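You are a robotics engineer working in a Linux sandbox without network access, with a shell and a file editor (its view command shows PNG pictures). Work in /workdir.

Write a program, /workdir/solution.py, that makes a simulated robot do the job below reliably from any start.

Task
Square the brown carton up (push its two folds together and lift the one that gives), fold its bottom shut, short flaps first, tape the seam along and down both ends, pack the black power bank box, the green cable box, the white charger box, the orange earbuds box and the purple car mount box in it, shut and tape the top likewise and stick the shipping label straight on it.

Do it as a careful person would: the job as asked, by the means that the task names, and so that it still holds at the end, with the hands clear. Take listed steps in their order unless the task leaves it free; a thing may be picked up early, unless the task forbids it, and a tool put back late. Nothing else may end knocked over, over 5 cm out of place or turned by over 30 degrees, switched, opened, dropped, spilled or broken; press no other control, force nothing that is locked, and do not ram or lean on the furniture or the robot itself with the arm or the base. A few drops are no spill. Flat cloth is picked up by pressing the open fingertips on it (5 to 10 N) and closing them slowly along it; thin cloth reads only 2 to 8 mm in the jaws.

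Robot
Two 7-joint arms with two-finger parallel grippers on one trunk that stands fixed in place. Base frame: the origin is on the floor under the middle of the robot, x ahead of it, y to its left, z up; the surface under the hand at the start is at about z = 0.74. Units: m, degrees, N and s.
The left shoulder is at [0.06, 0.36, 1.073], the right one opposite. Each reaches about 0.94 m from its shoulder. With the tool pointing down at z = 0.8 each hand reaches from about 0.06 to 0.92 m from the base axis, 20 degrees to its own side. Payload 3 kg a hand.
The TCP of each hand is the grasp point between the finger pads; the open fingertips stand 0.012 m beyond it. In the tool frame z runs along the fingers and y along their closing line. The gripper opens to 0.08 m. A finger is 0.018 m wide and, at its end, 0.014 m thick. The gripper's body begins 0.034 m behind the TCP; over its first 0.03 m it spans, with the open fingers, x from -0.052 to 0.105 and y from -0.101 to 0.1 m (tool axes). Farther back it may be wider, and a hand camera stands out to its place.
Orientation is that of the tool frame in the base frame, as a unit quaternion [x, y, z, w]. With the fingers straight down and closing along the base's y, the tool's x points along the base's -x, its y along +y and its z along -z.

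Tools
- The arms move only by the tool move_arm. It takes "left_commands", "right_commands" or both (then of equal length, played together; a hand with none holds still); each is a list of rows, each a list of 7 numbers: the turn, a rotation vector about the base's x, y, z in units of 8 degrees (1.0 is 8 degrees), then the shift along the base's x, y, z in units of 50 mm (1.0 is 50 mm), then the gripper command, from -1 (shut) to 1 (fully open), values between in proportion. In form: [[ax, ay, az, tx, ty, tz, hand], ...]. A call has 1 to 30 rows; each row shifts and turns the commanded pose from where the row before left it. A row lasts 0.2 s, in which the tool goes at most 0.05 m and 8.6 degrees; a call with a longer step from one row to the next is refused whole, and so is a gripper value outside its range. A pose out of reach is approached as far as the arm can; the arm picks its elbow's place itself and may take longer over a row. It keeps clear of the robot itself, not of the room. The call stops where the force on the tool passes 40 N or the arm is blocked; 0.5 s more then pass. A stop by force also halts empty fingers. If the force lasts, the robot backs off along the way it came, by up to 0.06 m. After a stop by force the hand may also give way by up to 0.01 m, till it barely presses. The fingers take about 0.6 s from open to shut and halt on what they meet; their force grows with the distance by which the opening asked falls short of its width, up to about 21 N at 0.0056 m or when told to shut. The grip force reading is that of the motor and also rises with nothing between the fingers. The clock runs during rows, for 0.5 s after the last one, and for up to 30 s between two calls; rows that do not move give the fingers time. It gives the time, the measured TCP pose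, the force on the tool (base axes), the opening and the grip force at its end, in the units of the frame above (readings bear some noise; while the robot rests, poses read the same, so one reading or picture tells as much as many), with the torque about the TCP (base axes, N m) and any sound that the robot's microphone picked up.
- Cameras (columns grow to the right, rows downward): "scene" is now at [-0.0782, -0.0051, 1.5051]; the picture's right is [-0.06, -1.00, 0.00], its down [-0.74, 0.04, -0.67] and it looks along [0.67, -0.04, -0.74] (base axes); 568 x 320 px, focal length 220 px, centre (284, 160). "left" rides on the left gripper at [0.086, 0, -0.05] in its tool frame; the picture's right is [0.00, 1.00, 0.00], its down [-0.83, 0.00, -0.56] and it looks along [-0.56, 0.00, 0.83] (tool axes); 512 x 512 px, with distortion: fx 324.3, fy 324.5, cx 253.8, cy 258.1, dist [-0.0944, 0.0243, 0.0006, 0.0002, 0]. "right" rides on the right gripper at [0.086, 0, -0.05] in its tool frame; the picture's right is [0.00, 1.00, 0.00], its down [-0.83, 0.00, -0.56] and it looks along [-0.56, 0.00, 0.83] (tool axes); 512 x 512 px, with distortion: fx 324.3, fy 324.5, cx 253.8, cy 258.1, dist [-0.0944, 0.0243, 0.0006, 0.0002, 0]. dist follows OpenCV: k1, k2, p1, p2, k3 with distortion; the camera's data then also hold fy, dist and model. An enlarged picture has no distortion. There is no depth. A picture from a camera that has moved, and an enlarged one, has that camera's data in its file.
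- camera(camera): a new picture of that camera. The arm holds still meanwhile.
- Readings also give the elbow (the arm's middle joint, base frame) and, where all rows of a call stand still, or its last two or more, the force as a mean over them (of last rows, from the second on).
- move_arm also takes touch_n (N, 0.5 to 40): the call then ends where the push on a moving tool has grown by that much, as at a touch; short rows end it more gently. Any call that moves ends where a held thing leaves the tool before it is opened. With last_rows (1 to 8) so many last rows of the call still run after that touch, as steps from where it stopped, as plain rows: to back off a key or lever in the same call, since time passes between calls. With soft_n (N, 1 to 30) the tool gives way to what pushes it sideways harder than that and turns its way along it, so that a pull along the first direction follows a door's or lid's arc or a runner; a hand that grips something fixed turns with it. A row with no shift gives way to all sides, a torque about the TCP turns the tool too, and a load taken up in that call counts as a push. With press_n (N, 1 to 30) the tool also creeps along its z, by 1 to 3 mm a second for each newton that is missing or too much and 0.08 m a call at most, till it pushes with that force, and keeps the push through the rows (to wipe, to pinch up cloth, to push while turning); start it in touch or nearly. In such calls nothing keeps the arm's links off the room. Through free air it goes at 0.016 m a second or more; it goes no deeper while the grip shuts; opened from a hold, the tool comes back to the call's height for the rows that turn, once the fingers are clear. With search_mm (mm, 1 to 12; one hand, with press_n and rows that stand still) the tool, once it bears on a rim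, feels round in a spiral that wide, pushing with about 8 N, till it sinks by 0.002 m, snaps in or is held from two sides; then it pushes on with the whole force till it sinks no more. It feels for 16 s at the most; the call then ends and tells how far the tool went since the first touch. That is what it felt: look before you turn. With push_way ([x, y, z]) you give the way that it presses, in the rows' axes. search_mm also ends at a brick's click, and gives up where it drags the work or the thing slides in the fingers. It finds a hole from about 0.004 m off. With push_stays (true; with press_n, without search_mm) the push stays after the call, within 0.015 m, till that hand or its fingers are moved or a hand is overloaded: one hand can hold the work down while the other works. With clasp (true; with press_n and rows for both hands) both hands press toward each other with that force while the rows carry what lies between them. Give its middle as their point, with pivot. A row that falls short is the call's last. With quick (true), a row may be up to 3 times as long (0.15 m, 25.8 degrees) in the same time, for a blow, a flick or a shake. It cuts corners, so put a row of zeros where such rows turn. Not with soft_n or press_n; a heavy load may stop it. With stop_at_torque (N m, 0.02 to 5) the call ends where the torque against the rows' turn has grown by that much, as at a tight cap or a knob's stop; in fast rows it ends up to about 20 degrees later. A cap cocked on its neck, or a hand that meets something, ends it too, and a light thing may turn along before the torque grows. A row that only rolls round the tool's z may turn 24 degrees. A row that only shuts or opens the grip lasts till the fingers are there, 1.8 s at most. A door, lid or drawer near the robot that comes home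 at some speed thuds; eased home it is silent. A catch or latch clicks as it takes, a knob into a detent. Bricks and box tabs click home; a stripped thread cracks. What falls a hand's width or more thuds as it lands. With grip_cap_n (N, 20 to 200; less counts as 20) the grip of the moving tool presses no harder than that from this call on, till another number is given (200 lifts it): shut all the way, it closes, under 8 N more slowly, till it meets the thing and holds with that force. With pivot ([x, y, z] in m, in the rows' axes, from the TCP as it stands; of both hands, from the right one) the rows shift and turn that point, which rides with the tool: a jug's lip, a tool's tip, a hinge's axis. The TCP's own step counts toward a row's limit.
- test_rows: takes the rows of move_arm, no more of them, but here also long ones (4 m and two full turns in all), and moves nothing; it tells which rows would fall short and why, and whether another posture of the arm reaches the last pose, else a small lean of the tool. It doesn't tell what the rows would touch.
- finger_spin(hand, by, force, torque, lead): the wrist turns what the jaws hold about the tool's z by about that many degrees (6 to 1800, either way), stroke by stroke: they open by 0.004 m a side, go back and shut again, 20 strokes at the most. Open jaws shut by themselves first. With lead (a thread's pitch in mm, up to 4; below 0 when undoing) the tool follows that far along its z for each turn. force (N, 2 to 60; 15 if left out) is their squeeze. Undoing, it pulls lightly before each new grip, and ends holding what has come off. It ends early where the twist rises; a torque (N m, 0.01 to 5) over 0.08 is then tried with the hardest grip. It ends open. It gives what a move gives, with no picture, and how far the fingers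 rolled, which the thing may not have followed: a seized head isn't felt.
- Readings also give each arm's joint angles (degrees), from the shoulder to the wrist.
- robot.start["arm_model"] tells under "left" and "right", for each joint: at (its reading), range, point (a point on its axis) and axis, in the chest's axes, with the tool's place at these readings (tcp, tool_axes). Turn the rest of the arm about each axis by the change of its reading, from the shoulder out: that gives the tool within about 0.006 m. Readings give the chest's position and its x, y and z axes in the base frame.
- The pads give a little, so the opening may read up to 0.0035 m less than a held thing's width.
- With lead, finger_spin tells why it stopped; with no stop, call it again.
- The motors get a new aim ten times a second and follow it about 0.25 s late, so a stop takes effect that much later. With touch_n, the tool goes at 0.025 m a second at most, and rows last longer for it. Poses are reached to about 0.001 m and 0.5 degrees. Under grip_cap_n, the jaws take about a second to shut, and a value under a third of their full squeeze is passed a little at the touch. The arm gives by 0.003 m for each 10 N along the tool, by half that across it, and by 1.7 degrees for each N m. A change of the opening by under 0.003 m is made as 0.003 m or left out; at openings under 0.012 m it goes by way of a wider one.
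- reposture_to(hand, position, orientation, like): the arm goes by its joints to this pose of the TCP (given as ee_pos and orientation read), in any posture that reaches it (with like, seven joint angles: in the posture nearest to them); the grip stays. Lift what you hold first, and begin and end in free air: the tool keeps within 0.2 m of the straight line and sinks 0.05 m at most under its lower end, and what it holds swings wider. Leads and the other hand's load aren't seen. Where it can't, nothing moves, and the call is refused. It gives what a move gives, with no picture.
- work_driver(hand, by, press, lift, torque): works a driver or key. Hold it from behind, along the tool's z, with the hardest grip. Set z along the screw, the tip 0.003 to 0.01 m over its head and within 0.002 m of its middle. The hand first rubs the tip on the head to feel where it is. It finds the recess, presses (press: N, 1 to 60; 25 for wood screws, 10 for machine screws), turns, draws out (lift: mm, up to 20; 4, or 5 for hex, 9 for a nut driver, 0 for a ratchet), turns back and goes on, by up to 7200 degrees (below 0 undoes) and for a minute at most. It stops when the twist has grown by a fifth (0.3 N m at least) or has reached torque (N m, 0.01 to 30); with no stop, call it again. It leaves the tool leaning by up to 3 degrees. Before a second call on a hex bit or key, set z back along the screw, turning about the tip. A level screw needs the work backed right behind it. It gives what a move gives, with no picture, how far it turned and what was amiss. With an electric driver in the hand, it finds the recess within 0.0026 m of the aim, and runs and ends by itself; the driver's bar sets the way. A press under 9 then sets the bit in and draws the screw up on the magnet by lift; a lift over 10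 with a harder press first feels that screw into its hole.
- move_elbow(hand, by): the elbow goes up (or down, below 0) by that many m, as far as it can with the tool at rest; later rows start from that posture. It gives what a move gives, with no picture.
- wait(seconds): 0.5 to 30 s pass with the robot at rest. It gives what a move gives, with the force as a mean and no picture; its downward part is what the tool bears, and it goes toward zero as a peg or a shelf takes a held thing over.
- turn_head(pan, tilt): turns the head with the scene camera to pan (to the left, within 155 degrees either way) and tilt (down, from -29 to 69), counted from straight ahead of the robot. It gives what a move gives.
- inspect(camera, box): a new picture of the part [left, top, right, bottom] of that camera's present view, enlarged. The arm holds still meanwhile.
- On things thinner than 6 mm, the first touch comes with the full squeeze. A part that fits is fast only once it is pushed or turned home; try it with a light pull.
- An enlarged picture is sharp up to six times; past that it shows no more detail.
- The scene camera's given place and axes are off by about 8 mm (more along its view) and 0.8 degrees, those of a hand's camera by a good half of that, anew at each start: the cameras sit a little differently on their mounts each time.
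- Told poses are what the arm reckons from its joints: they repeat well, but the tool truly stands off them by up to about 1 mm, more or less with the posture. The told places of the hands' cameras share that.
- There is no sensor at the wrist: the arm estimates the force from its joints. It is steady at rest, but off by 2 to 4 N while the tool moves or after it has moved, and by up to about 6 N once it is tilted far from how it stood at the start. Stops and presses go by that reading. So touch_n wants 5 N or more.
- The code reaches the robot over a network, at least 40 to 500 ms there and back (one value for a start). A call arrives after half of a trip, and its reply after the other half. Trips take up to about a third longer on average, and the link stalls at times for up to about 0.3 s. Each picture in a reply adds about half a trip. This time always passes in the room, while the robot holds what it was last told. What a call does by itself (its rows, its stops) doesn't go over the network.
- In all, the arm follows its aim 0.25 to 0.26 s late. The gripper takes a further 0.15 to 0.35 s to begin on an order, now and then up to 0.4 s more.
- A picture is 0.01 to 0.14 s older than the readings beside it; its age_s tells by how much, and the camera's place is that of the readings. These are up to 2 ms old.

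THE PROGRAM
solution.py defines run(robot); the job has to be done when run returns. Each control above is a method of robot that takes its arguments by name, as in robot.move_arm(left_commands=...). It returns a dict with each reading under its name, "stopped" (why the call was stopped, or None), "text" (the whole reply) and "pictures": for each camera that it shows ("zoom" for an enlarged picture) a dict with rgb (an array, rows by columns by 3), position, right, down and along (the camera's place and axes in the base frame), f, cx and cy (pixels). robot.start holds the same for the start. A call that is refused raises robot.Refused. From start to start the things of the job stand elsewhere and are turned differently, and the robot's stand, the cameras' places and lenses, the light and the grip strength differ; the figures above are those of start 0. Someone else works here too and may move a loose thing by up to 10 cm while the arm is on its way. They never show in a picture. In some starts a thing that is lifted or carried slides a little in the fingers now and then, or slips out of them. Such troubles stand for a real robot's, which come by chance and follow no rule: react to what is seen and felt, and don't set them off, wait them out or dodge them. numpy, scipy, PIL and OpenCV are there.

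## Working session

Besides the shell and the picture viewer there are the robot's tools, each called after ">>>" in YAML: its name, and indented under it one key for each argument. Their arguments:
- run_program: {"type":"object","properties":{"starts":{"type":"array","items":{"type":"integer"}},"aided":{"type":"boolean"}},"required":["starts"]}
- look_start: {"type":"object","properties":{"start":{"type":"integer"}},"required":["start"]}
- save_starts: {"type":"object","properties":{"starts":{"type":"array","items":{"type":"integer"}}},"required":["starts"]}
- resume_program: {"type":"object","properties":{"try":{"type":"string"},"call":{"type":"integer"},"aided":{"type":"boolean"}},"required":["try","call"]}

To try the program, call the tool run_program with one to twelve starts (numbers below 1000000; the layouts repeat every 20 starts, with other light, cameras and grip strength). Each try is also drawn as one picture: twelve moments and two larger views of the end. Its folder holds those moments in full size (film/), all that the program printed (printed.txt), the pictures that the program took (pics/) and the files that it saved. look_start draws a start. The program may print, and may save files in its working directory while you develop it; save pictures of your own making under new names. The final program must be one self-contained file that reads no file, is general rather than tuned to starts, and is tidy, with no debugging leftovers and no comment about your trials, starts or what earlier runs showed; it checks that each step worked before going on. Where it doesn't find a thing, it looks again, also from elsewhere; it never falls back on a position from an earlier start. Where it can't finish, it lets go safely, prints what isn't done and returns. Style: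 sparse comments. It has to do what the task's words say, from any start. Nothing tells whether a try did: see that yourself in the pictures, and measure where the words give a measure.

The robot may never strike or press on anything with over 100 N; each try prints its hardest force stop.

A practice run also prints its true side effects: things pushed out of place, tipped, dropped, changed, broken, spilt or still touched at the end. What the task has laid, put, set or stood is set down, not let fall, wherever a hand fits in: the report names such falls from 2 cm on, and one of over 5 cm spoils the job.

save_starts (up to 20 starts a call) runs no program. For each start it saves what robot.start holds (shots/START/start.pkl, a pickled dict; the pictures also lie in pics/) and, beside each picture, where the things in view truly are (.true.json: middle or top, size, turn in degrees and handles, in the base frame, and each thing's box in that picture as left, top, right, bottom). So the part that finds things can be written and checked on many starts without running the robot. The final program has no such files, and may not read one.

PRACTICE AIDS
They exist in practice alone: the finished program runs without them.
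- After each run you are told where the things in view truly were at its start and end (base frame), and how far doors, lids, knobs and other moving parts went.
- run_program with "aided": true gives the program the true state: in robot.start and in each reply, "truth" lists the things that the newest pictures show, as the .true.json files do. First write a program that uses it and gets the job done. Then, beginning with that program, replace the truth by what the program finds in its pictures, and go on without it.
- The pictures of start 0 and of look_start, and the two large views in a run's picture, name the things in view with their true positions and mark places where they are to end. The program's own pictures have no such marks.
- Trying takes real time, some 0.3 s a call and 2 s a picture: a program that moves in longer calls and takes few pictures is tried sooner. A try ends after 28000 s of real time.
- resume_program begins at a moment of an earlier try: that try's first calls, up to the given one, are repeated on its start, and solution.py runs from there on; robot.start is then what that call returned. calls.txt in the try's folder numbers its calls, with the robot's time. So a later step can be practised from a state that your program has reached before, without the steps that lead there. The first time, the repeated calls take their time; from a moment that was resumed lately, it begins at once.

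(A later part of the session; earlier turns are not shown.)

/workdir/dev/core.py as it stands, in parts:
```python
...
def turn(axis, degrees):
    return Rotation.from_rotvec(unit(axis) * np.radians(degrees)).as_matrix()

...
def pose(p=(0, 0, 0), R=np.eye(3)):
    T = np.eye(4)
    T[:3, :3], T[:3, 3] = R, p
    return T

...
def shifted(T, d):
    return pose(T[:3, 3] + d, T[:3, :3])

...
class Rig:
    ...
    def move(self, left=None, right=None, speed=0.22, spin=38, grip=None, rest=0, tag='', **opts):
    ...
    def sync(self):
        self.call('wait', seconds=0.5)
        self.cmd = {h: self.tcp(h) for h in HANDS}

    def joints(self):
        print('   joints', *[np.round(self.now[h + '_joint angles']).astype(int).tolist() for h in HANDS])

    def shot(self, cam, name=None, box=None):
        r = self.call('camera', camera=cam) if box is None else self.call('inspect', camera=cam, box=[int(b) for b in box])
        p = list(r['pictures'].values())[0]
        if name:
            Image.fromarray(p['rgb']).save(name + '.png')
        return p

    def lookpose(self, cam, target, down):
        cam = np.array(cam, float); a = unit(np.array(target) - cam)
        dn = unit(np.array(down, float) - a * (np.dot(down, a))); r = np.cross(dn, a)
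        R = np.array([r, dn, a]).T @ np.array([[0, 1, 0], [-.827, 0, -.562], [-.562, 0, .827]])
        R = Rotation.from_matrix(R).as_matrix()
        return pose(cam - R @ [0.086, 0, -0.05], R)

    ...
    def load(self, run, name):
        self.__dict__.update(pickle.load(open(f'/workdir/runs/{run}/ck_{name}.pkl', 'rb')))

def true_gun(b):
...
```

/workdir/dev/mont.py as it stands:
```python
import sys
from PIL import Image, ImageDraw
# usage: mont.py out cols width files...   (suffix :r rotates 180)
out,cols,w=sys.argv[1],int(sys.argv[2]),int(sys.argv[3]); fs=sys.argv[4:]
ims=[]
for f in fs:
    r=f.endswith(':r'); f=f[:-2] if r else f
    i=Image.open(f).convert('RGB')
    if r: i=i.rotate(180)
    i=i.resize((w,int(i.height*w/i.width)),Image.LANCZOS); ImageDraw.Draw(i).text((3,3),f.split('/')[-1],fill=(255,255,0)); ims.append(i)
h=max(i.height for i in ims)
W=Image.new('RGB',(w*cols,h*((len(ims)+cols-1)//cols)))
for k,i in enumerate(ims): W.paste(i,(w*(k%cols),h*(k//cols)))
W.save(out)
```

View /workdir/tmp/m.png

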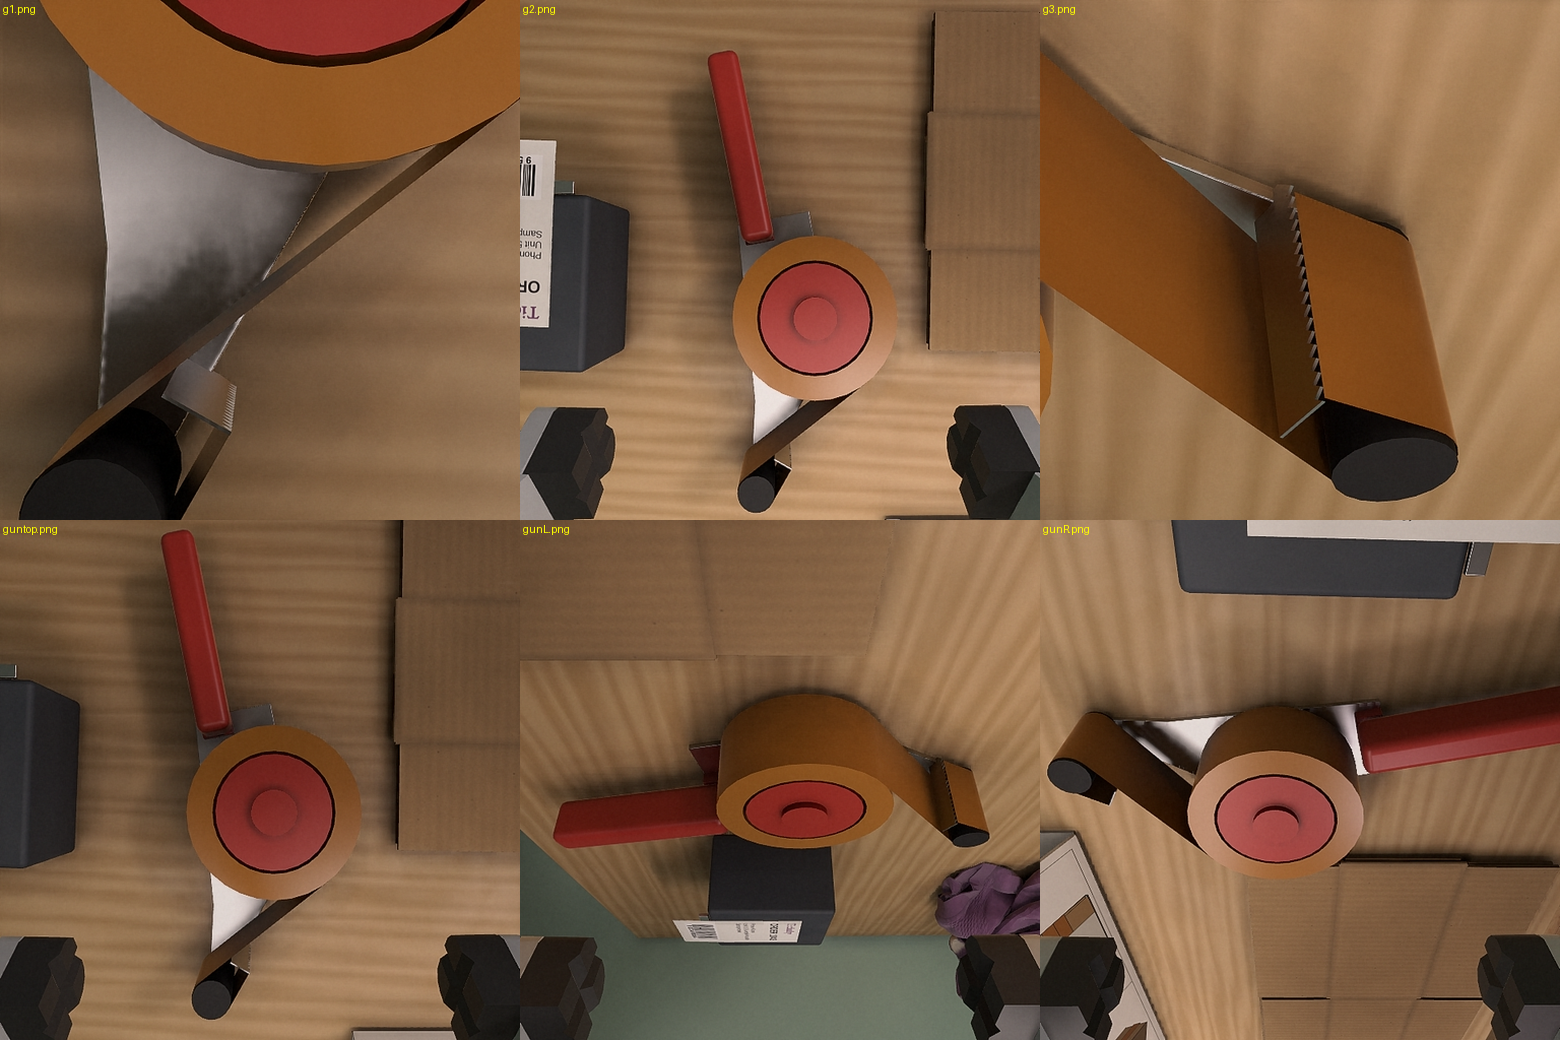

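View /workdir/runs/004_start0/leafz.png

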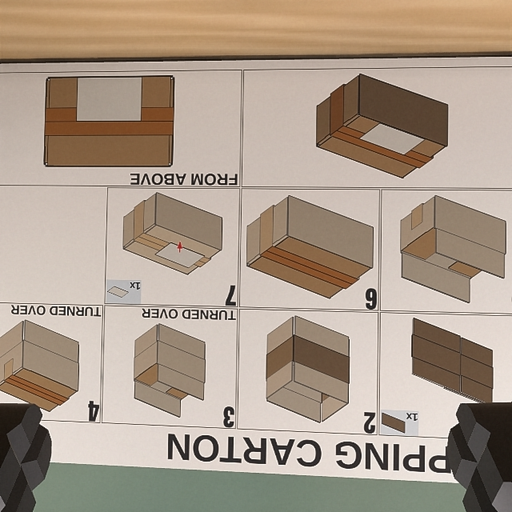

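```bash
cd /workdir; ls runs/013_start0/film; python dev/mont.py tmp/m.png 2 760 runs/012_start0/t1.png runs/012_start0/t2.png runs/012_start0/t3.png runs/013_start0/film/$(ls runs/013_start0/film | tail -1); python - <<'E'
import json
for s in range(3):
    for c in ('scene','right'):
        for t in json.load(open(f'shots/{s}/pics/000_{c}.true.json'))['things']:
            if 'gun' in t['name'] or 'feeder' in t['name']: print(s,t)
E
```

```text
00_15s.png
01_22s.png
02_22s.png
03_28s.png
04_33s.png
05_38s.png
06_38s.png
07_45s.png
08_51s.png
09_58s.png
10_58s.png
11_60s.png
1 {'name': 'red tape gun', 'centre': [0.53, -0.335, 0.769], 'size': [0.307, 0.125, 0.058], 'yaw': 10.0, 'tilt': 0, 'foot_top_z': [0.74, 0.798], 'handles': [[0.441, -0.368, 0.769]], 'box': [318, 115, 354, 166]}
1 {'name': 'red tape gun', 'centre': [0.53, -0.335, 0.769], 'size': [0.307, 0.125, 0.058], 'yaw': 10.0, 'tilt': 0, 'foot_top_z': [0.74, 0.798], 'handles': [[0.441, -0.368, 0.769]], 'box': [-15, 17, 164, 302]}
```

View /workdir/tmp/m.png

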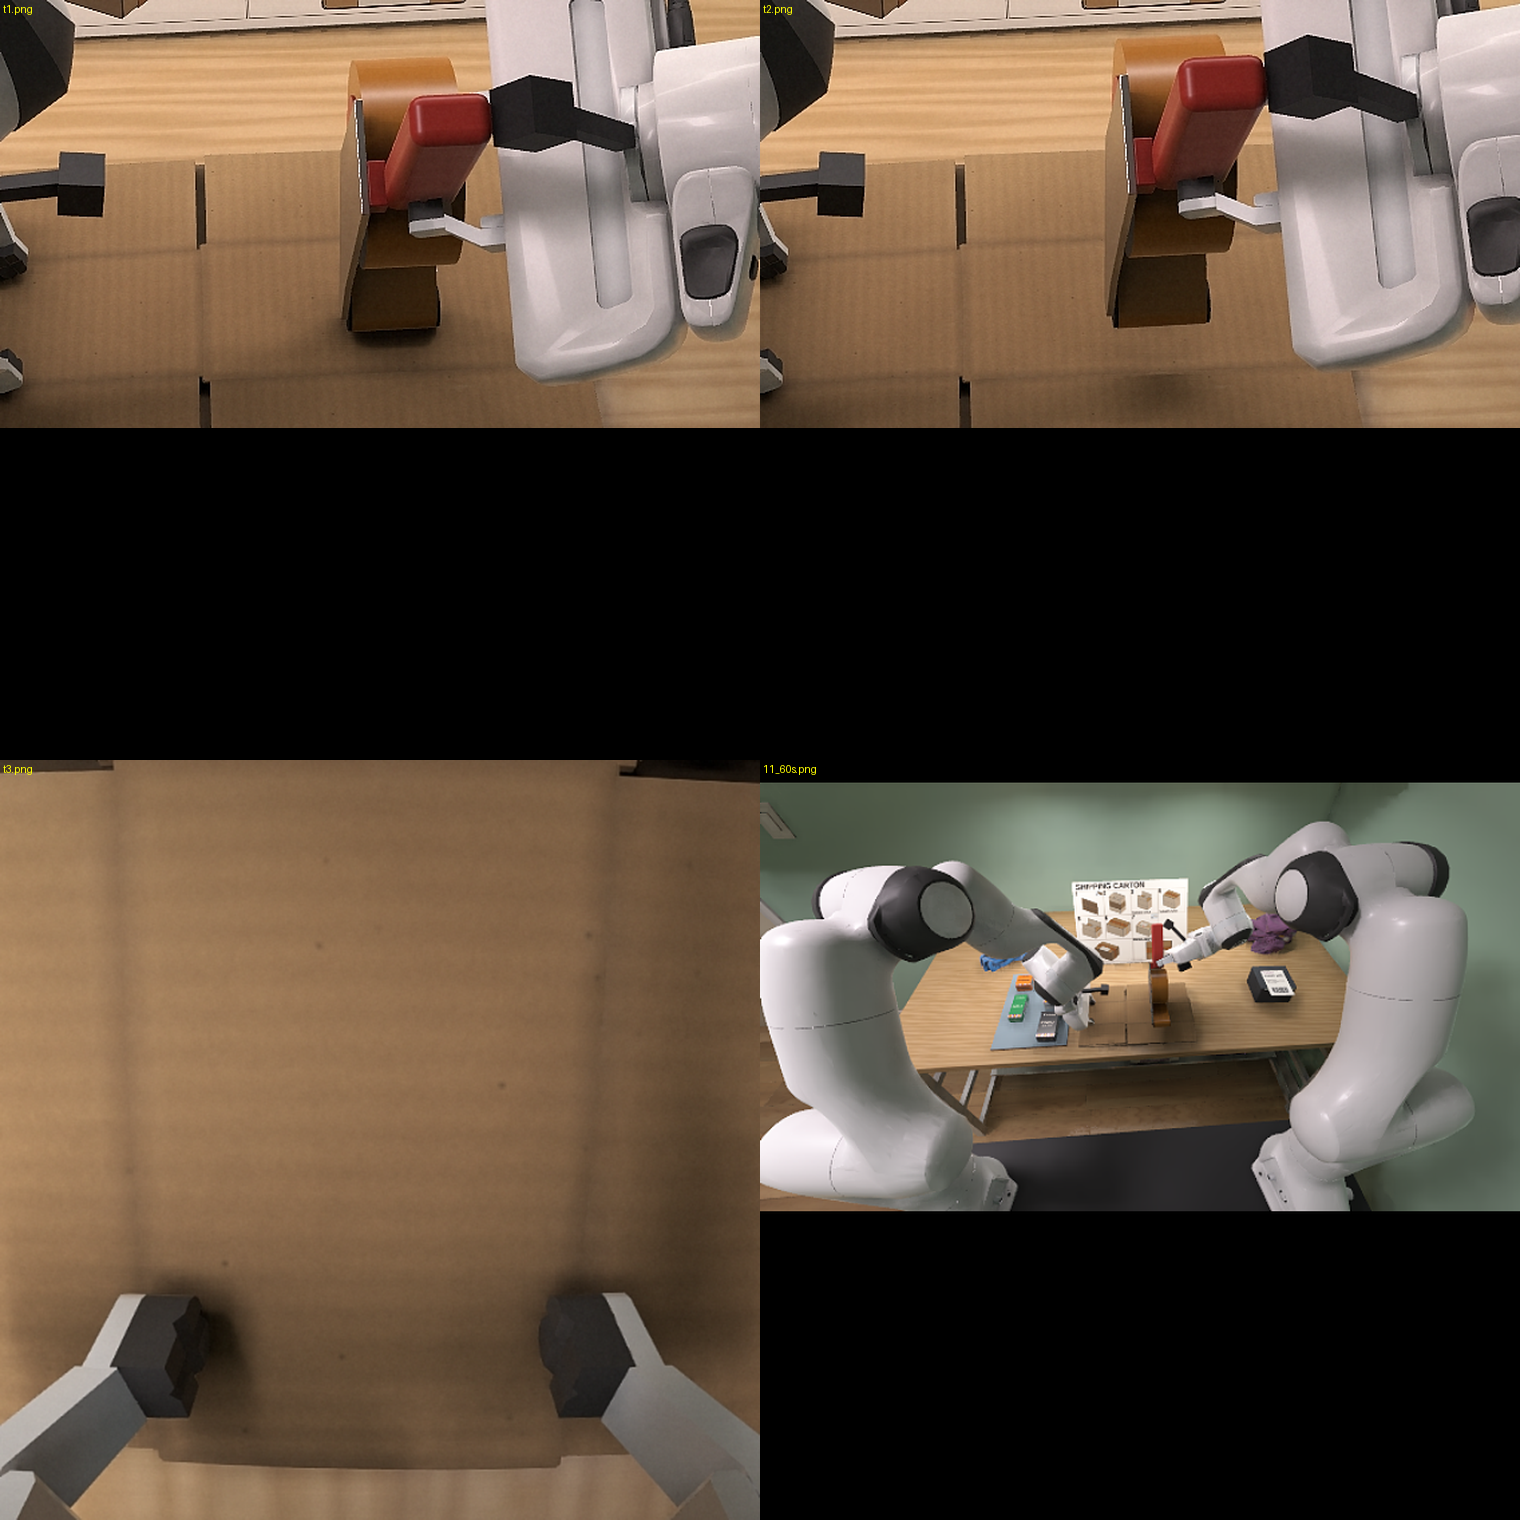

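```bash
cd /workdir; cat > solution.py <<'E'
import sys; sys.path.insert(0,'/workdir/dev')
from core import *
def run(robot):
    b=Rig(robot); b.load('012_start0','laid')
    b.move(shifted(b.cmd['left'],[0,0.03,0.1]),None)
    b.move(b.lookpose([0.56,0.13,0.90],[0.56,-0.1,0.78],[0,0.3,-1]),None); b.joints()
    b.shot('left','a0'); g=true_gun(b)
    def gun(p,n):
        R=np.column_stack([-Z,X,-Y])@turn(Z,-n)
        return pose(p,R)@pose([-0.1415,0.0505,0])@g
    b.move(None,gun([0.50,-0.1,0.80],-30),speed=0.1)
    b.shot('left','a1'); true_gun(b)
E
```

```text
(no output)
```

>>> resume_program:
  try: "012_start0"
  call: 21
  aided: true

```text
start 0: the program ran to its end; ended at 40 s after 5 calls; force stops 0; side effects: tape gun is still touched; picture: runs/014_start0/film.png
truly, at the start (base frame, m): brown carton middle [0.542, 0.046, 0.742], turned -91.0 degrees; black power bank box middle [0.491, 0.25, 0.762], turned -92.0 degrees; brown carton inside top [0.497, 0.046, 0.818], turned -91.0 degrees; green cable box middle [0.576, 0.361, 0.76], turned -92.0 degrees; white charger box middle [0.609, 0.251, 0.765], turned -90.0 degrees; orange earbuds box middle [0.691, 0.361, 0.763], turned -90.0 degrees; purple car mount box middle [0.706, 0.251, 0.765], turned -88.0 degrees; shipping label middle [0.578, -0.502, 0.815], turned -92.0 degrees; picking mat middle [0.591, 0.306, 0.744], turned -90.0 degrees; brown carton back wall middle [0.538, -0.104, 0.751], turned to 178.0 degrees (shut 90.0, open 0.0); brown carton back bottom flap middle [0.45, -0.103, 0.751], turned to 0.0 degrees (shut 90.0, open 0.0); brown carton back top flap middle [0.627, -0.106, 0.751], turned to 0.0 degrees (shut 90.0, open 0.0); brown carton left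 bottom flap middle [0.457, 0.082, 0.748], turned to 0.0 degrees (shut 90.0, open 0.0); brown carton front bottom flap middle [0.453, 0.047, 0.742], turned to 0.0 degrees (shut 90.0, open 0.0); brown carton left wall middle [0.542, 0.081, 0.748], turned to 2.0 degrees (shut 90.0, open 0.0); brown carton front top flap middle [0.63, 0.044, 0.742], turned to 0.0 degrees (shut 90.0, open 0.0)
truly, at the end (base frame, m): brown carton middle [0.542, 0.046, 0.742], turned -91.0 degrees; black power bank box middle [0.491, 0.25, 0.762], turned -92.0 degrees; brown carton inside top [0.497, 0.047, 0.818], turned -91.0 degrees; green cable box middle [0.576, 0.361, 0.76], turned -92.0 degrees; purple car mount box middle [0.706, 0.251, 0.765], turned -88.0 degrees; shipping label middle [0.578, -0.502, 0.815], turned -92.0 degrees; red tape gun middle [0.476, -0.101, 0.95], turned 0.0 degrees; brown carton left wall middle [0.542, 0.081, 0.748], turned to 2.0 degrees (shut 90.0, open 0.0); brown carton left top flap middle [0.627, 0.079, 0.748], turned to 0.0 degrees (shut 90.0, open 0.0); brown carton front top flap middle [0.631, 0.044, 0.742], turned to 0.1 degrees (shut 90.0, open 0.0); brown carton left bottom flap middle [0.457, 0.082, 0.748], turned to 0.0 degrees (shut 90.0, open 0.0); brown carton front bottom flap middle [0.453, 0.047, 0.742], turned to 0.1 degrees (shut 90.0, open 0.0); brown carton back wall middle [0.539, -0.104, 0.751], turned to 178.0 degrees (shut 90.0, open 0.0); brown carton back top flap middle [0.628, -0.106, 0.751], turned to 0.4 degrees (shut 90.0, open 0.0); brown carton back bottom flap middle [0.45, -0.102, 0.751], turned to 0.0 degrees (shut 90.0, open 0.0); picking mat middle [0.591, 0.306, 0.744], turned -90.0 degrees
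truly, parts that move: brown carton back wall turns from 90 (shut) to 0 (open) degrees: 178 at the start, 178 to 178 on the way, 178 at the end; brown carton back bottom flap turns from 90 (shut) to 0 (open) degrees: 0 at the start, 0 to 0 on the way, 0 at the end; brown carton back top flap turns from 90 (shut) to 0 (open) degrees: 0 at the start, 0 to 0.4 on the way, 0.4 at the end; brown carton left bottom flap turns from 90 (shut) to 0 (open) degrees: 0 at the start, 0 to 0 on the way, 0 at the end; brown carton front bottom flap turns from 90 (shut) to 0 (open) degrees: 0 at the start, 0 to 0.1 on the way, 0.1 at the end; brown carton left wall turns from 90 (shut) to 0 (open) degrees: 2 at the start, 2 to 2 on the way, 2 at the end; brown carton front top flap turns from 90 (shut) to 0 (open) degrees: 0 at the start, 0 to 0.1 on the way, 0.1 at the end; brown carton left top flap turns from 90 (shut) to 0 (open) degrees: 0 at the start, 0 to 0 on the way, 0 at the end
#22 t34  | l [0.539, 0.15, 0.856] e[-1, 0, -1] 0d F[1.7, -1.9, 2.0] g70.0/0 {'stops so far': '1, the hardest at 40 N'}
#23 t38  | l [0.554, 0.077, 0.835] e[-6, 6, 15] 6d F[1.5, -0.3, 1.3] g70.0/0 {'stopped': 'stopped in row 10 (left hand): the arm was blocked (hand on something outside); the commanded pose is now the ', 'stops so far': '2, the hardest at 40 N'}
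   joints [-18, 47, 28, 119, 86, 71, 17] [12, 3, 4, 151, 107, 62, -6]
   grasp in gun [-0.0393 -0.0169  0.0057] droop 21.5 twist 0.5 roller [ 0.525 -0.101  0.765] 90 True
#25 t40  | r [0.441, -0.107, 0.975] e[2, -1, 1] 1d F[-0.9, 0.2, -4.3] g22.0/21 {'stops so far': '2, the hardest at 40 N'}
   grasp in gun [-0.0396 -0.0173  0.0062] droop 21.7 twist 0.8 roller [ 0.506 -0.101  0.803] 90 True
```

```bash
cd /workdir; python dev/mont.py tmp/m.png 2 600 runs/014_start0/a0.png runs/014_start0/a1.png
```

```text
(no output)
```

View /workdir/tmp/m.png

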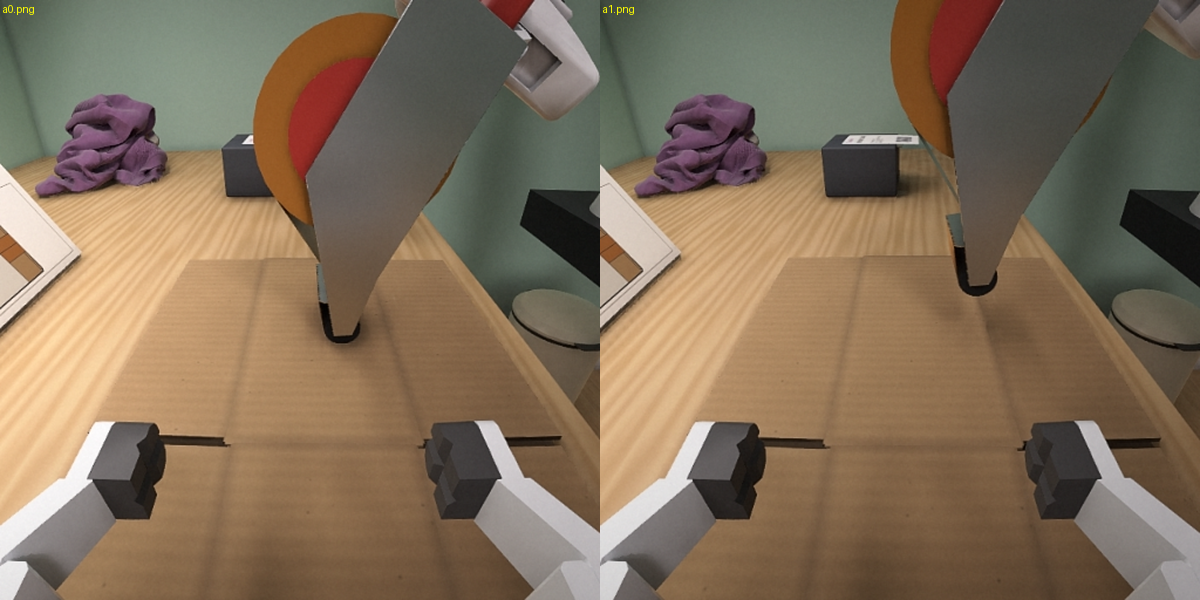

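```bash
cd /workdir; cat > solution.py <<'E'
import sys; sys.path.insert(0,'/workdir/dev')
from core import *
def run(robot):
    b=Rig(robot); b.load('012_start0','laid'); b.sync(); b.shot('left'); g=true_gun(b)
    def gun(p,n):
        R=np.column_stack([-Z,X,-Y])@turn(Z,-n)
        return pose(p,R)@pose([-0.1415,0.0505,0])@g
    for i,(n,z,x0,x1) in enumerate([(-42,0.752,0.56,0.5),(-42,0.758,0.5,0.56),(-60,0.756,0.56,0.5),(10,0.754,0.56,0.5),(35,0.754,0.54,0.48)]):
        b.move(None,gun([x0,-0.1,0.785],n),speed=0.1)
        b.move(None,gun([x0,-0.1,z],n),speed=0.05,rest=8,tag=f'n{n}')
        b.move(None,gun([x1,-0.1,z],n),speed=0.03,rest=3)
        b.move(None,gun([x1,-0.1,0.80],n),speed=0.08,rest=3)
        b.shot('left',f'a{i}'); true_gun(b)
E
```

```text
(no output)
```

>>> resume_program:
  try: "014_start0"
  call: 26
  aided: true

```text
start 0: the program ran to its end; ended at 93 s after 27 calls; force stops 0; side effects: tape gun is still touched; picture: runs/015_start0/film.png
truly, at the start (base frame, m): brown carton middle [0.542, 0.046, 0.742], turned -91.0 degrees; black power bank box middle [0.491, 0.25, 0.762], turned -92.0 degrees; brown carton inside top [0.497, 0.046, 0.818], turned -91.0 degrees; green cable box middle [0.576, 0.361, 0.76], turned -92.0 degrees; white charger box middle [0.609, 0.251, 0.765], turned -90.0 degrees; orange earbuds box middle [0.691, 0.361, 0.763], turned -90.0 degrees; purple car mount box middle [0.706, 0.251, 0.765], turned -88.0 degrees; shipping label middle [0.578, -0.502, 0.815], turned -92.0 degrees; picking mat middle [0.591, 0.306, 0.744], turned -90.0 degrees; brown carton back wall middle [0.538, -0.104, 0.751], turned to 178.0 degrees (shut 90.0, open 0.0); brown carton back bottom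 flap middle [0.45, -0.103, 0.751], turned to 0.0 degrees (shut 90.0, open 0.0); brown carton back top flap middle [0.627, -0.106, 0.751], turned to 0.0 degrees (shut 90.0, open 0.0); brown carton left bottom flap middle [0.457, 0.082, 0.748], turned to 0.0 degrees (shut 90.0, open 0.0); brown carton front bottom flap middle [0.453, 0.047, 0.742], turned to 0.0 degrees (shut 90.0, open 0.0); brown carton left wall middle [0.542, 0.081, 0.748], turned to 2.0 degrees (shut 90.0, open 0.0); brown carton front top flap middle [0.63, 0.044, 0.742], turned to 0.0 degrees (shut 90.0, open 0.0)
truly, at the end (base frame, m): black power bank box middle [0.491, 0.25, 0.762], turned -92.0 degrees; brown carton inside top [0.497, 0.047, 0.818], turned -91.0 degrees; green cable box middle [0.576, 0.361, 0.76], turned -92.0 degrees; purple car mount box middle [0.706, 0.251, 0.765], turned -88.0 degrees; shipping label middle [0.578, -0.502, 0.815], turned -92.0 degrees; red tape gun middle [0.601, -0.1, 0.886], turned -180.0 degrees; brown carton left wall middle [0.542, 0.081, 0.748], turned to 2.0 degrees (shut 90.0, open 0.0); brown carton left top flap middle [0.627, 0.079, 0.748], turned to 0.0 degrees (shut 90.0, open 0.0); brown carton front top flap middle [0.631, 0.044, 0.742], turned to 0.0 degrees (shut 90.0, open 0.0); brown carton left bottom flap middle [0.457, 0.083, 0.748], turned to 0.0 degrees (shut 90.0, open 0.0); brown carton front bottom flap middle [0.453, 0.048, 0.742], turned to 0.1 degrees (shut 90.0, open 0.0); brown carton back top flap middle [0.628, -0.106, 0.751], turned to 0.4 degrees (shut 90.0, open 0.0); brown carton back wall middle [0.539, -0.104, 0.751], turned to 178.0 degrees (shut 90.0, open 0.0); brown carton back bottom flap middle [0.45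, -0.102, 0.751], turned to 0.4 degrees (shut 90.0, open 0.0); picking mat middle [0.591, 0.306, 0.744], turned -90.0 degrees; leaflet middle [0.89, -0.035, 0.873], turned -90.0 degrees
truly, parts that move: brown carton back wall turns from 90 (shut) to 0 (open) degrees: 178 at the start, 178 to 178 on the way, 178 at the end; brown carton back bottom flap turns from 90 (shut) to 0 (open) degrees: 0 at the start, 0 to 0.4 on the way, 0.4 at the end; brown carton back top flap turns from 90 (shut) to 0 (open) degrees: 0 at the start, 0 to 0.4 on the way, 0.4 at the end; brown carton left bottom flap turns from 90 (shut) to 0 (open) degrees: 0 at the start, 0 to 0 on the way, 0 at the end; brown carton front bottom flap turns from 90 (shut) to 0 (open) degrees: 0 at the start, 0 to 0.1 on the way, 0.1 at the end; brown carton left wall turns from 90 (shut) to 0 (open) degrees: 2 at the start, 2 to 2 on the way, 2 at the end; brown carton front top flap turns from 90 (shut) to 0 (open) degrees: 0 at the start, 0 to 0.1 on the way, 0 at the end; brown carton left top flap turns from 90 (shut) to 0 (open) degrees: 0 at the start, 0 to 0 on the way, 0 at the end
0/20 {'stops so far': '2, the hardest at 40 N'}
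   grasp in gun [-0.04   -0.0165  0.0064] droop 20.8 twist 0.6 roller [ 0.499 -0.101  0.799] 90 True
#29 t52  | r [0.403, -0.106, 0.942] e[-1, 0, 0] 0d F[0.0, 0.1, -3.4] g22.0/21 {'stops so far': '2, the hardest at 40 N'}
#30 t55 n-42 | r [0.404, -0.106, 0.918] e[0, 0, 3] 2d F[-0.5, 1.1, 6.7] g22.0/20 {'stops so far': '2, the hardest at 40 N'}
#31 t58  | r [0.464, -0.106, 0.918] e[0, 0, 3] 2d F[-2.4, -0.4, 4.0] g22.0/21 {'stops so far': '2, the hardest at 40 N'}
#32 t60  | r [0.464, -0.106, 0.957] e[0, 0, 0] 0d F[0.2, -0.9, -4.3] g22.0/21 {'stops so far': '2, the hardest at 40 N'}
   grasp in gun [-0.0404 -0.0167  0.0061] droop 21.5 twist 0.7 roller [ 0.56  -0.1    0.799] 90 True
#34 t62  | r [0.419, -0.106, 0.905] e[0, 0, 0] 1d F[-0.2, 0.5, -2.6] g22.0/22 {'stops so far': '2, the hardest at 40 N'}
#35 t65 n-60 | r [0.42, -0.106, 0.877] e[0, 0, 2] 2d F[-0.9, 0.3, 3.6] g22.2/21 {'stops so far': '2, the hardest at 40 N'}
#36 t68  | r [0.359, -0.106, 0.877] e[-1, 0, 1] 2d F[-0.2, -0.7, 2.7] g22.5/21 {'stops so far': '2, the hardest at 40 N'}
#37 t70  | r [0.359, -0.106, 0.92] e[0, 0, 0] 0d F[0.2, 1.3, -5.5] g22.0/21 {'stops so far': '2, the hardest at 40 N'}
   grasp in gun [-0.0398 -0.0165  0.0062] droop 21.5 twist 0.4 roller [ 0.499 -0.1    0.799] 90 True
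#39 t74  | r [0.624, -0.106, 0.957] e[-1, 0, -1] 1d F[-0.3, 1.2, -4.3] g22.0/20 {'stops so far': '2, the hardest at 40 N'}
#40 t77 n10 | r [0.625, -0.106, 0.931] e[0, 0, 4] 1d F[1.6, -0.1, 8.0] g22.7/22 {'stops so far': '2, the hardest at 40 N'}
#41 t80  | r [0.564, -0.106, 0.93] e[0, 0, 2] 1d F[2.0, 0.8, 5.6] g23.0/21 {'stops so far': '2, the hardest at 40 N'}
#42 t82  | r [0.564, -0.105, 0.972] e[-1, 1, -1] 0d F[0.2, 0.2, -4.5] g22.0/20 {'stops so far': '2, the hardest at 40 N'}
   grasp in gun [-0.04   -0.017   0.0064] droop 21.4 twist 0.2 roller [ 0.497 -0.099  0.8  ] 90 True
#44 t84  | r [0.671, -0.106, 0.914] e[-1, 0, -1] 0d F[0.0, 1.0, -2.9] g22.0/21 {'stops so far': '2, the hardest at 40 N'}
#45 t88 n35 | r [0.671, -0.106, 0.884] e[-1, 0, 0] 1d F[-0.1, 1.0, 2.5] g22.5/21 {'stops so far': '2, the hardest at 40 N'}
#46 t91  | r [0.611, -0.106, 0.884] e[-1, 0, 0] 1d F[0.4, -0.3, 0.8] g22.5/22 {'stops so far': '2, the hardest at 40 N'}
#47 t93  | r [0.611, -0.106, 0.929] e[-1, 0, -1] 0d F[0.8, 1.1, -3.7] g22.0/21 {'stops so far': '2, the hardest at 40 N'}
   grasp in gun [-0.0404 -0.0168  0.0063] droop 21.0 twist 0.3 roller [ 0.478 -0.102  0.8  ] 90 True
```

```bash
cd /workdir; python dev/mont.py tmp/m.png 3 420 runs/015_start0/a{0,1,2,3,4}.png; head -8 runs/015_start0/printed.txt
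```

```text
   grasp in gun [-0.0401 -0.0171  0.006 ] droop 21.7 twist 0.8 roller [ 0.506 -0.101  0.803] 90 True
#24 t42  | r [0.463, -0.106, 0.942] e[0, 0, 0] 0d F[-0.5, 1.0, -3.8] g22.0/21 {'stops so far': '2, the hardest at 40 N'}
#25 t46 n-42 | r [0.464, -0.106, 0.913] e[1, 0, 4] 2d F[-0.2, 0.1, 6.2] g22.7/21 {'stops so far': '2, the hardest at 40 N'}
#26 t49  | r [0.404, -0.105, 0.912] e[1, 1, 3] 2d F[1.4, -1.2, 4.0] g23.0/21 {'stops so far': '2, the hardest at 40 N'}
#27 t51  | r [0.403, -0.106, 0.957] e[0, 0, 0] 0d F[0.2, 0.4, -4.3] g22.0/20 {'stops so far': '2, the hardest at 40 N'}
   grasp in gun [-0.04   -0.0165  0.0064] droop 20.8 twist 0.6 roller [ 0.499 -0.101  0.799] 90 True
#29 t52  | r [0.403, -0.106, 0.942] e[-1, 0, 0] 0d F[0.0, 0.1, -3.4] g22.0/21 {'stops so far': '2, the hardest at 40 N'}
#30 t55 n-42 | r [0.404, -0.106, 0.918] e[0, 0, 3] 2d F[-0.5, 1.1, 6.7] g22.0/20 {'stops so far': '2, the hardest at 40 N'}
```

View /workdir/tmp/m.png

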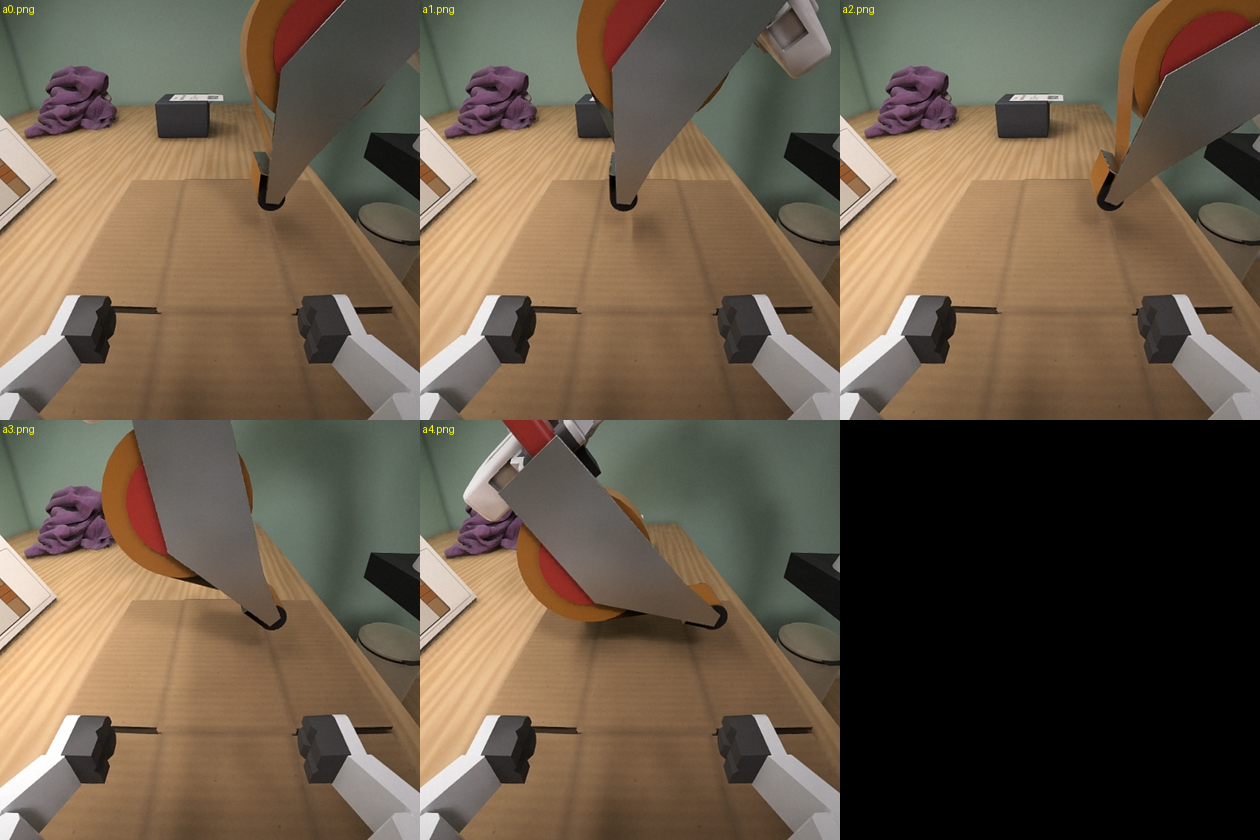

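```bash
cd /workdir; cat > solution.py <<'E'
import sys; sys.path.insert(0,'/workdir/dev')
from core import *
def run(robot):
    b=Rig(robot); b.load('012_start0','laid'); b.sync(); b.shot('left'); g=true_gun(b)
    b.move(shifted(b.cmd['left'],[0,0.17,0.08]),None)
    def gun(p,n):
        R=np.column_stack([-Z,X,-Y])@turn(Z,-n)
        return pose(p,R)@pose([-0.1415,0.0505,0])@g
    y=0.081
    for i,(n,z,x0,x1) in enumerate([(-30,0.754,0.56,0.46),(46,0.755,0.585,0.585)]):
        b.move(None,gun([x0,y,0.795],n),speed=0.1)
        b.move(None,gun([x0,y,z],n),speed=0.05,rest=8,tag=f'n{n}')
        b.move(None,gun([x1,y,z],n),speed=0.03,rest=3)
        b.shot('left',f'b{i}')
        b.move(None,gun([x1,y,0.80],n),speed=0.08,rest=3)
        b.shot('left',f'a{i}'); true_gun(b)
E
```

```text
(no output)
```

>>> resume_program:
  try: "014_start0"
  call: 26
  aided: true

```text
start 0: the program ran to its end; ended at 66 s after 15 calls; force stops 1, the hardest at 40 N; side effects: tape gun is still touched; picture: runs/016_start0/film.png
truly, at the start (base frame, m): brown carton middle [0.542, 0.046, 0.742], turned -91.0 degrees; black power bank box middle [0.491, 0.25, 0.762], turned -92.0 degrees; brown carton inside top [0.497, 0.046, 0.818], turned -91.0 degrees; green cable box middle [0.576, 0.361, 0.76], turned -92.0 degrees; white charger box middle [0.609, 0.251, 0.765], turned -90.0 degrees; orange earbuds box middle [0.691, 0.361, 0.763], turned -90.0 degrees; purple car mount box middle [0.706, 0.251, 0.765], turned -88.0 degrees; shipping label middle [0.578, -0.502, 0.815], turned -92.0 degrees; picking mat middle [0.591, 0.306, 0.744], turned -90.0 degrees; brown carton back wall middle [0.538, -0.104, 0.751], turned to 178.0 degrees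 (shut 90.0, open 0.0); brown carton back bottom flap middle [0.45, -0.103, 0.751], turned to 0.0 degrees (shut 90.0, open 0.0); brown carton back top flap middle [0.627, -0.106, 0.751], turned to 0.0 degrees (shut 90.0, open 0.0); brown carton left bottom flap middle [0.457, 0.082, 0.748], turned to 0.0 degrees (shut 90.0, open 0.0); brown carton front bottom flap middle [0.453, 0.047, 0.742], turned to 0.0 degrees (shut 90.0, open 0.0); brown carton left wall middle [0.542, 0.081, 0.748], turned to 2.0 degrees (shut 90.0, open 0.0); brown carton front top flap middle [0.63, 0.044, 0.742], turned to 0.0 degrees (shut 90.0, open 0.0)
truly, at the end (base frame, m): brown carton middle [0.541, 0.046, 0.742], turned -91.0 degrees; black power bank box middle [0.491, 0.25, 0.762], turned -92.0 degrees; brown carton inside top [0.497, 0.046, 0.819], turned -91.0 degrees; green cable box middle [0.576, 0.361, 0.76], turned -92.0 degrees; white charger box middle [0.61, 0.25, 0.765], turned -89.0 degrees; purple car mount box middle [0.706, 0.251, 0.765], turned -88.0 degrees; shipping label middle [0.578, -0.502, 0.815], turned -92.0 degrees; red tape gun middle [0.722, 0.08, 0.862], turned -178.0 degrees; picking mat middle [0.591, 0.306, 0.744], turned -90.0 degrees; brown carton left top flap middle [0.627, 0.079, 0.748], turned to 0.4 degrees (shut 90.0, open 0.0); brown carton front top flap middle [0.63, 0.044, 0.742], turned to -0.1 degrees (shut 90.0, open 0.0); leaflet middle [0.895, -0.036, 0.873], turned -90.0 degrees; brown carton left wall middle [0.542, 0.081, 0.748], turned to 2.0 degrees (shut 90.0, open 0.0); brown carton left bottom flap middle [0.457, 0.082, 0.748], turned to 0.3 degrees (shut 90.0, open 0.0); brown carton back top flap middle [0.627, -0.106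, 0.751], turned to 0.4 degrees (shut 90.0, open 0.0); brown carton front bottom flap middle [0.453, 0.047, 0.742], turned to 0.0 degrees (shut 90.0, open 0.0)
truly, parts that move: brown carton back wall turns from 90 (shut) to 0 (open) degrees: 178 at the start, 178 to 178 on the way, 178 at the end; brown carton back bottom flap turns from 90 (shut) to 0 (open) degrees: 0 at the start, 0 to 0 on the way, 0 at the end; brown carton back top flap turns from 90 (shut) to 0 (open) degrees: 0 at the start, 0 to 0.4 on the way, 0.4 at the end; brown carton left bottom flap turns from 90 (shut) to 0 (open) degrees: 0 at the start, 0 to 0.4 on the way, 0.3 at the end; brown carton front bottom flap turns from 90 (shut) to 0 (open) degrees: 0 at the start, 0 to 0.1 on the way, 0 at the end; brown carton left wall turns from 90 (shut) to 0 (open) degrees: 2 at the start, 2 to 2 on the way, 2 at the end; brown carton front top flap turns from 90 (shut) to 0 (open) degrees: 0 at the start, -0.1 to 0.1 on the way, -0.1 at the end; brown carton left top flap turns from 90 (shut) to 0 (open) degrees: 0 at the start, 0 to 0.5 on the way, 0.4 at the end
   grasp in gun [-0.0399 -0.0168  0.006 ] droop 21.6 twist 0.8 roller [ 0.506 -0.1    0.803] 90 True
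#24 t43  | l [0.554, 0.246, 0.916] e[0, 0, 1] 0d F[0.5, -0.9, 2.7] g70.0/0 {'stops so far': '2, the hardest at 40 N'}
#25 t46  | r [0.498, 0.075, 0.969] e[0, 0, 0] 0d F[-0.1, -0.6, -3.8] g22.0/21 {'stops so far': '2, the hardest at 40 N'}
#26 t49 n-30 | r [0.499, 0.076, 0.934] e[1, 1, 6] 2d F[-1.5, 0.9, 9.4] g22.0/21 {'stops so far': '2, the hardest at 40 N'}
#27 t54  | r [0.399, 0.076, 0.932] e[1, 1, 4] 2d F[0.7, 0.1, 5.0] g22.5/21 {'stops so far': '2, the hardest at 40 N'}
#29 t56  | r [0.398, 0.075, 0.974] e[-1, 0, 1] 0d F[0.2, 0.2, -3.9] g22.0/21 {'stops so far': '2, the hardest at 40 N'}
   grasp in gun [-0.0397 -0.0166  0.0058] droop 20.3 twist 0.1 roller [0.458 0.077 0.8  ] 89 True
#31 t60  | r [0.738, 0.075, 0.896] e[0, 0, -1] 1d F[-1.1, 1.6, -4.7] g22.0/22 {'stops so far': '2, the hardest at 40 N'}
#32 t62 n46 | r [0.739, 0.077, 0.866] e[0, 2, 9] 1d F[0.5, 0.9, -1.0] g22.0/21 {'stopped': 'stopped in row 5 (right hand): the force on the tool passed its limit at 40 N (the readings are from after the', 'stops so far': '3, the hardest at 40 N'}
#33 t64  | r [0.74, 0.075, 0.865] e[2, 0, 9] 0d F[1.4, 1.8, 15.5] g22.0/21 {'stops so far': '3, the hardest at 40 N'}
#35 t66  | r [0.738, 0.075, 0.901] e[0, 0, -1] 0d F[-0.4, 0.5, -4.8] g22.0/21 {'stops so far': '3, the hardest at 40 N'}
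   grasp in gun [-0.0396 -0.0174  0.0061] droop 19.8 twist 0.6 roller [0.585 0.075 0.799] 89 True
```

```bash
cd /workdir; python dev/mont.py tmp/m.png 4 400 runs/016_start0/{b0,a0,b1,a1}.png
```

```text
(no output)
```

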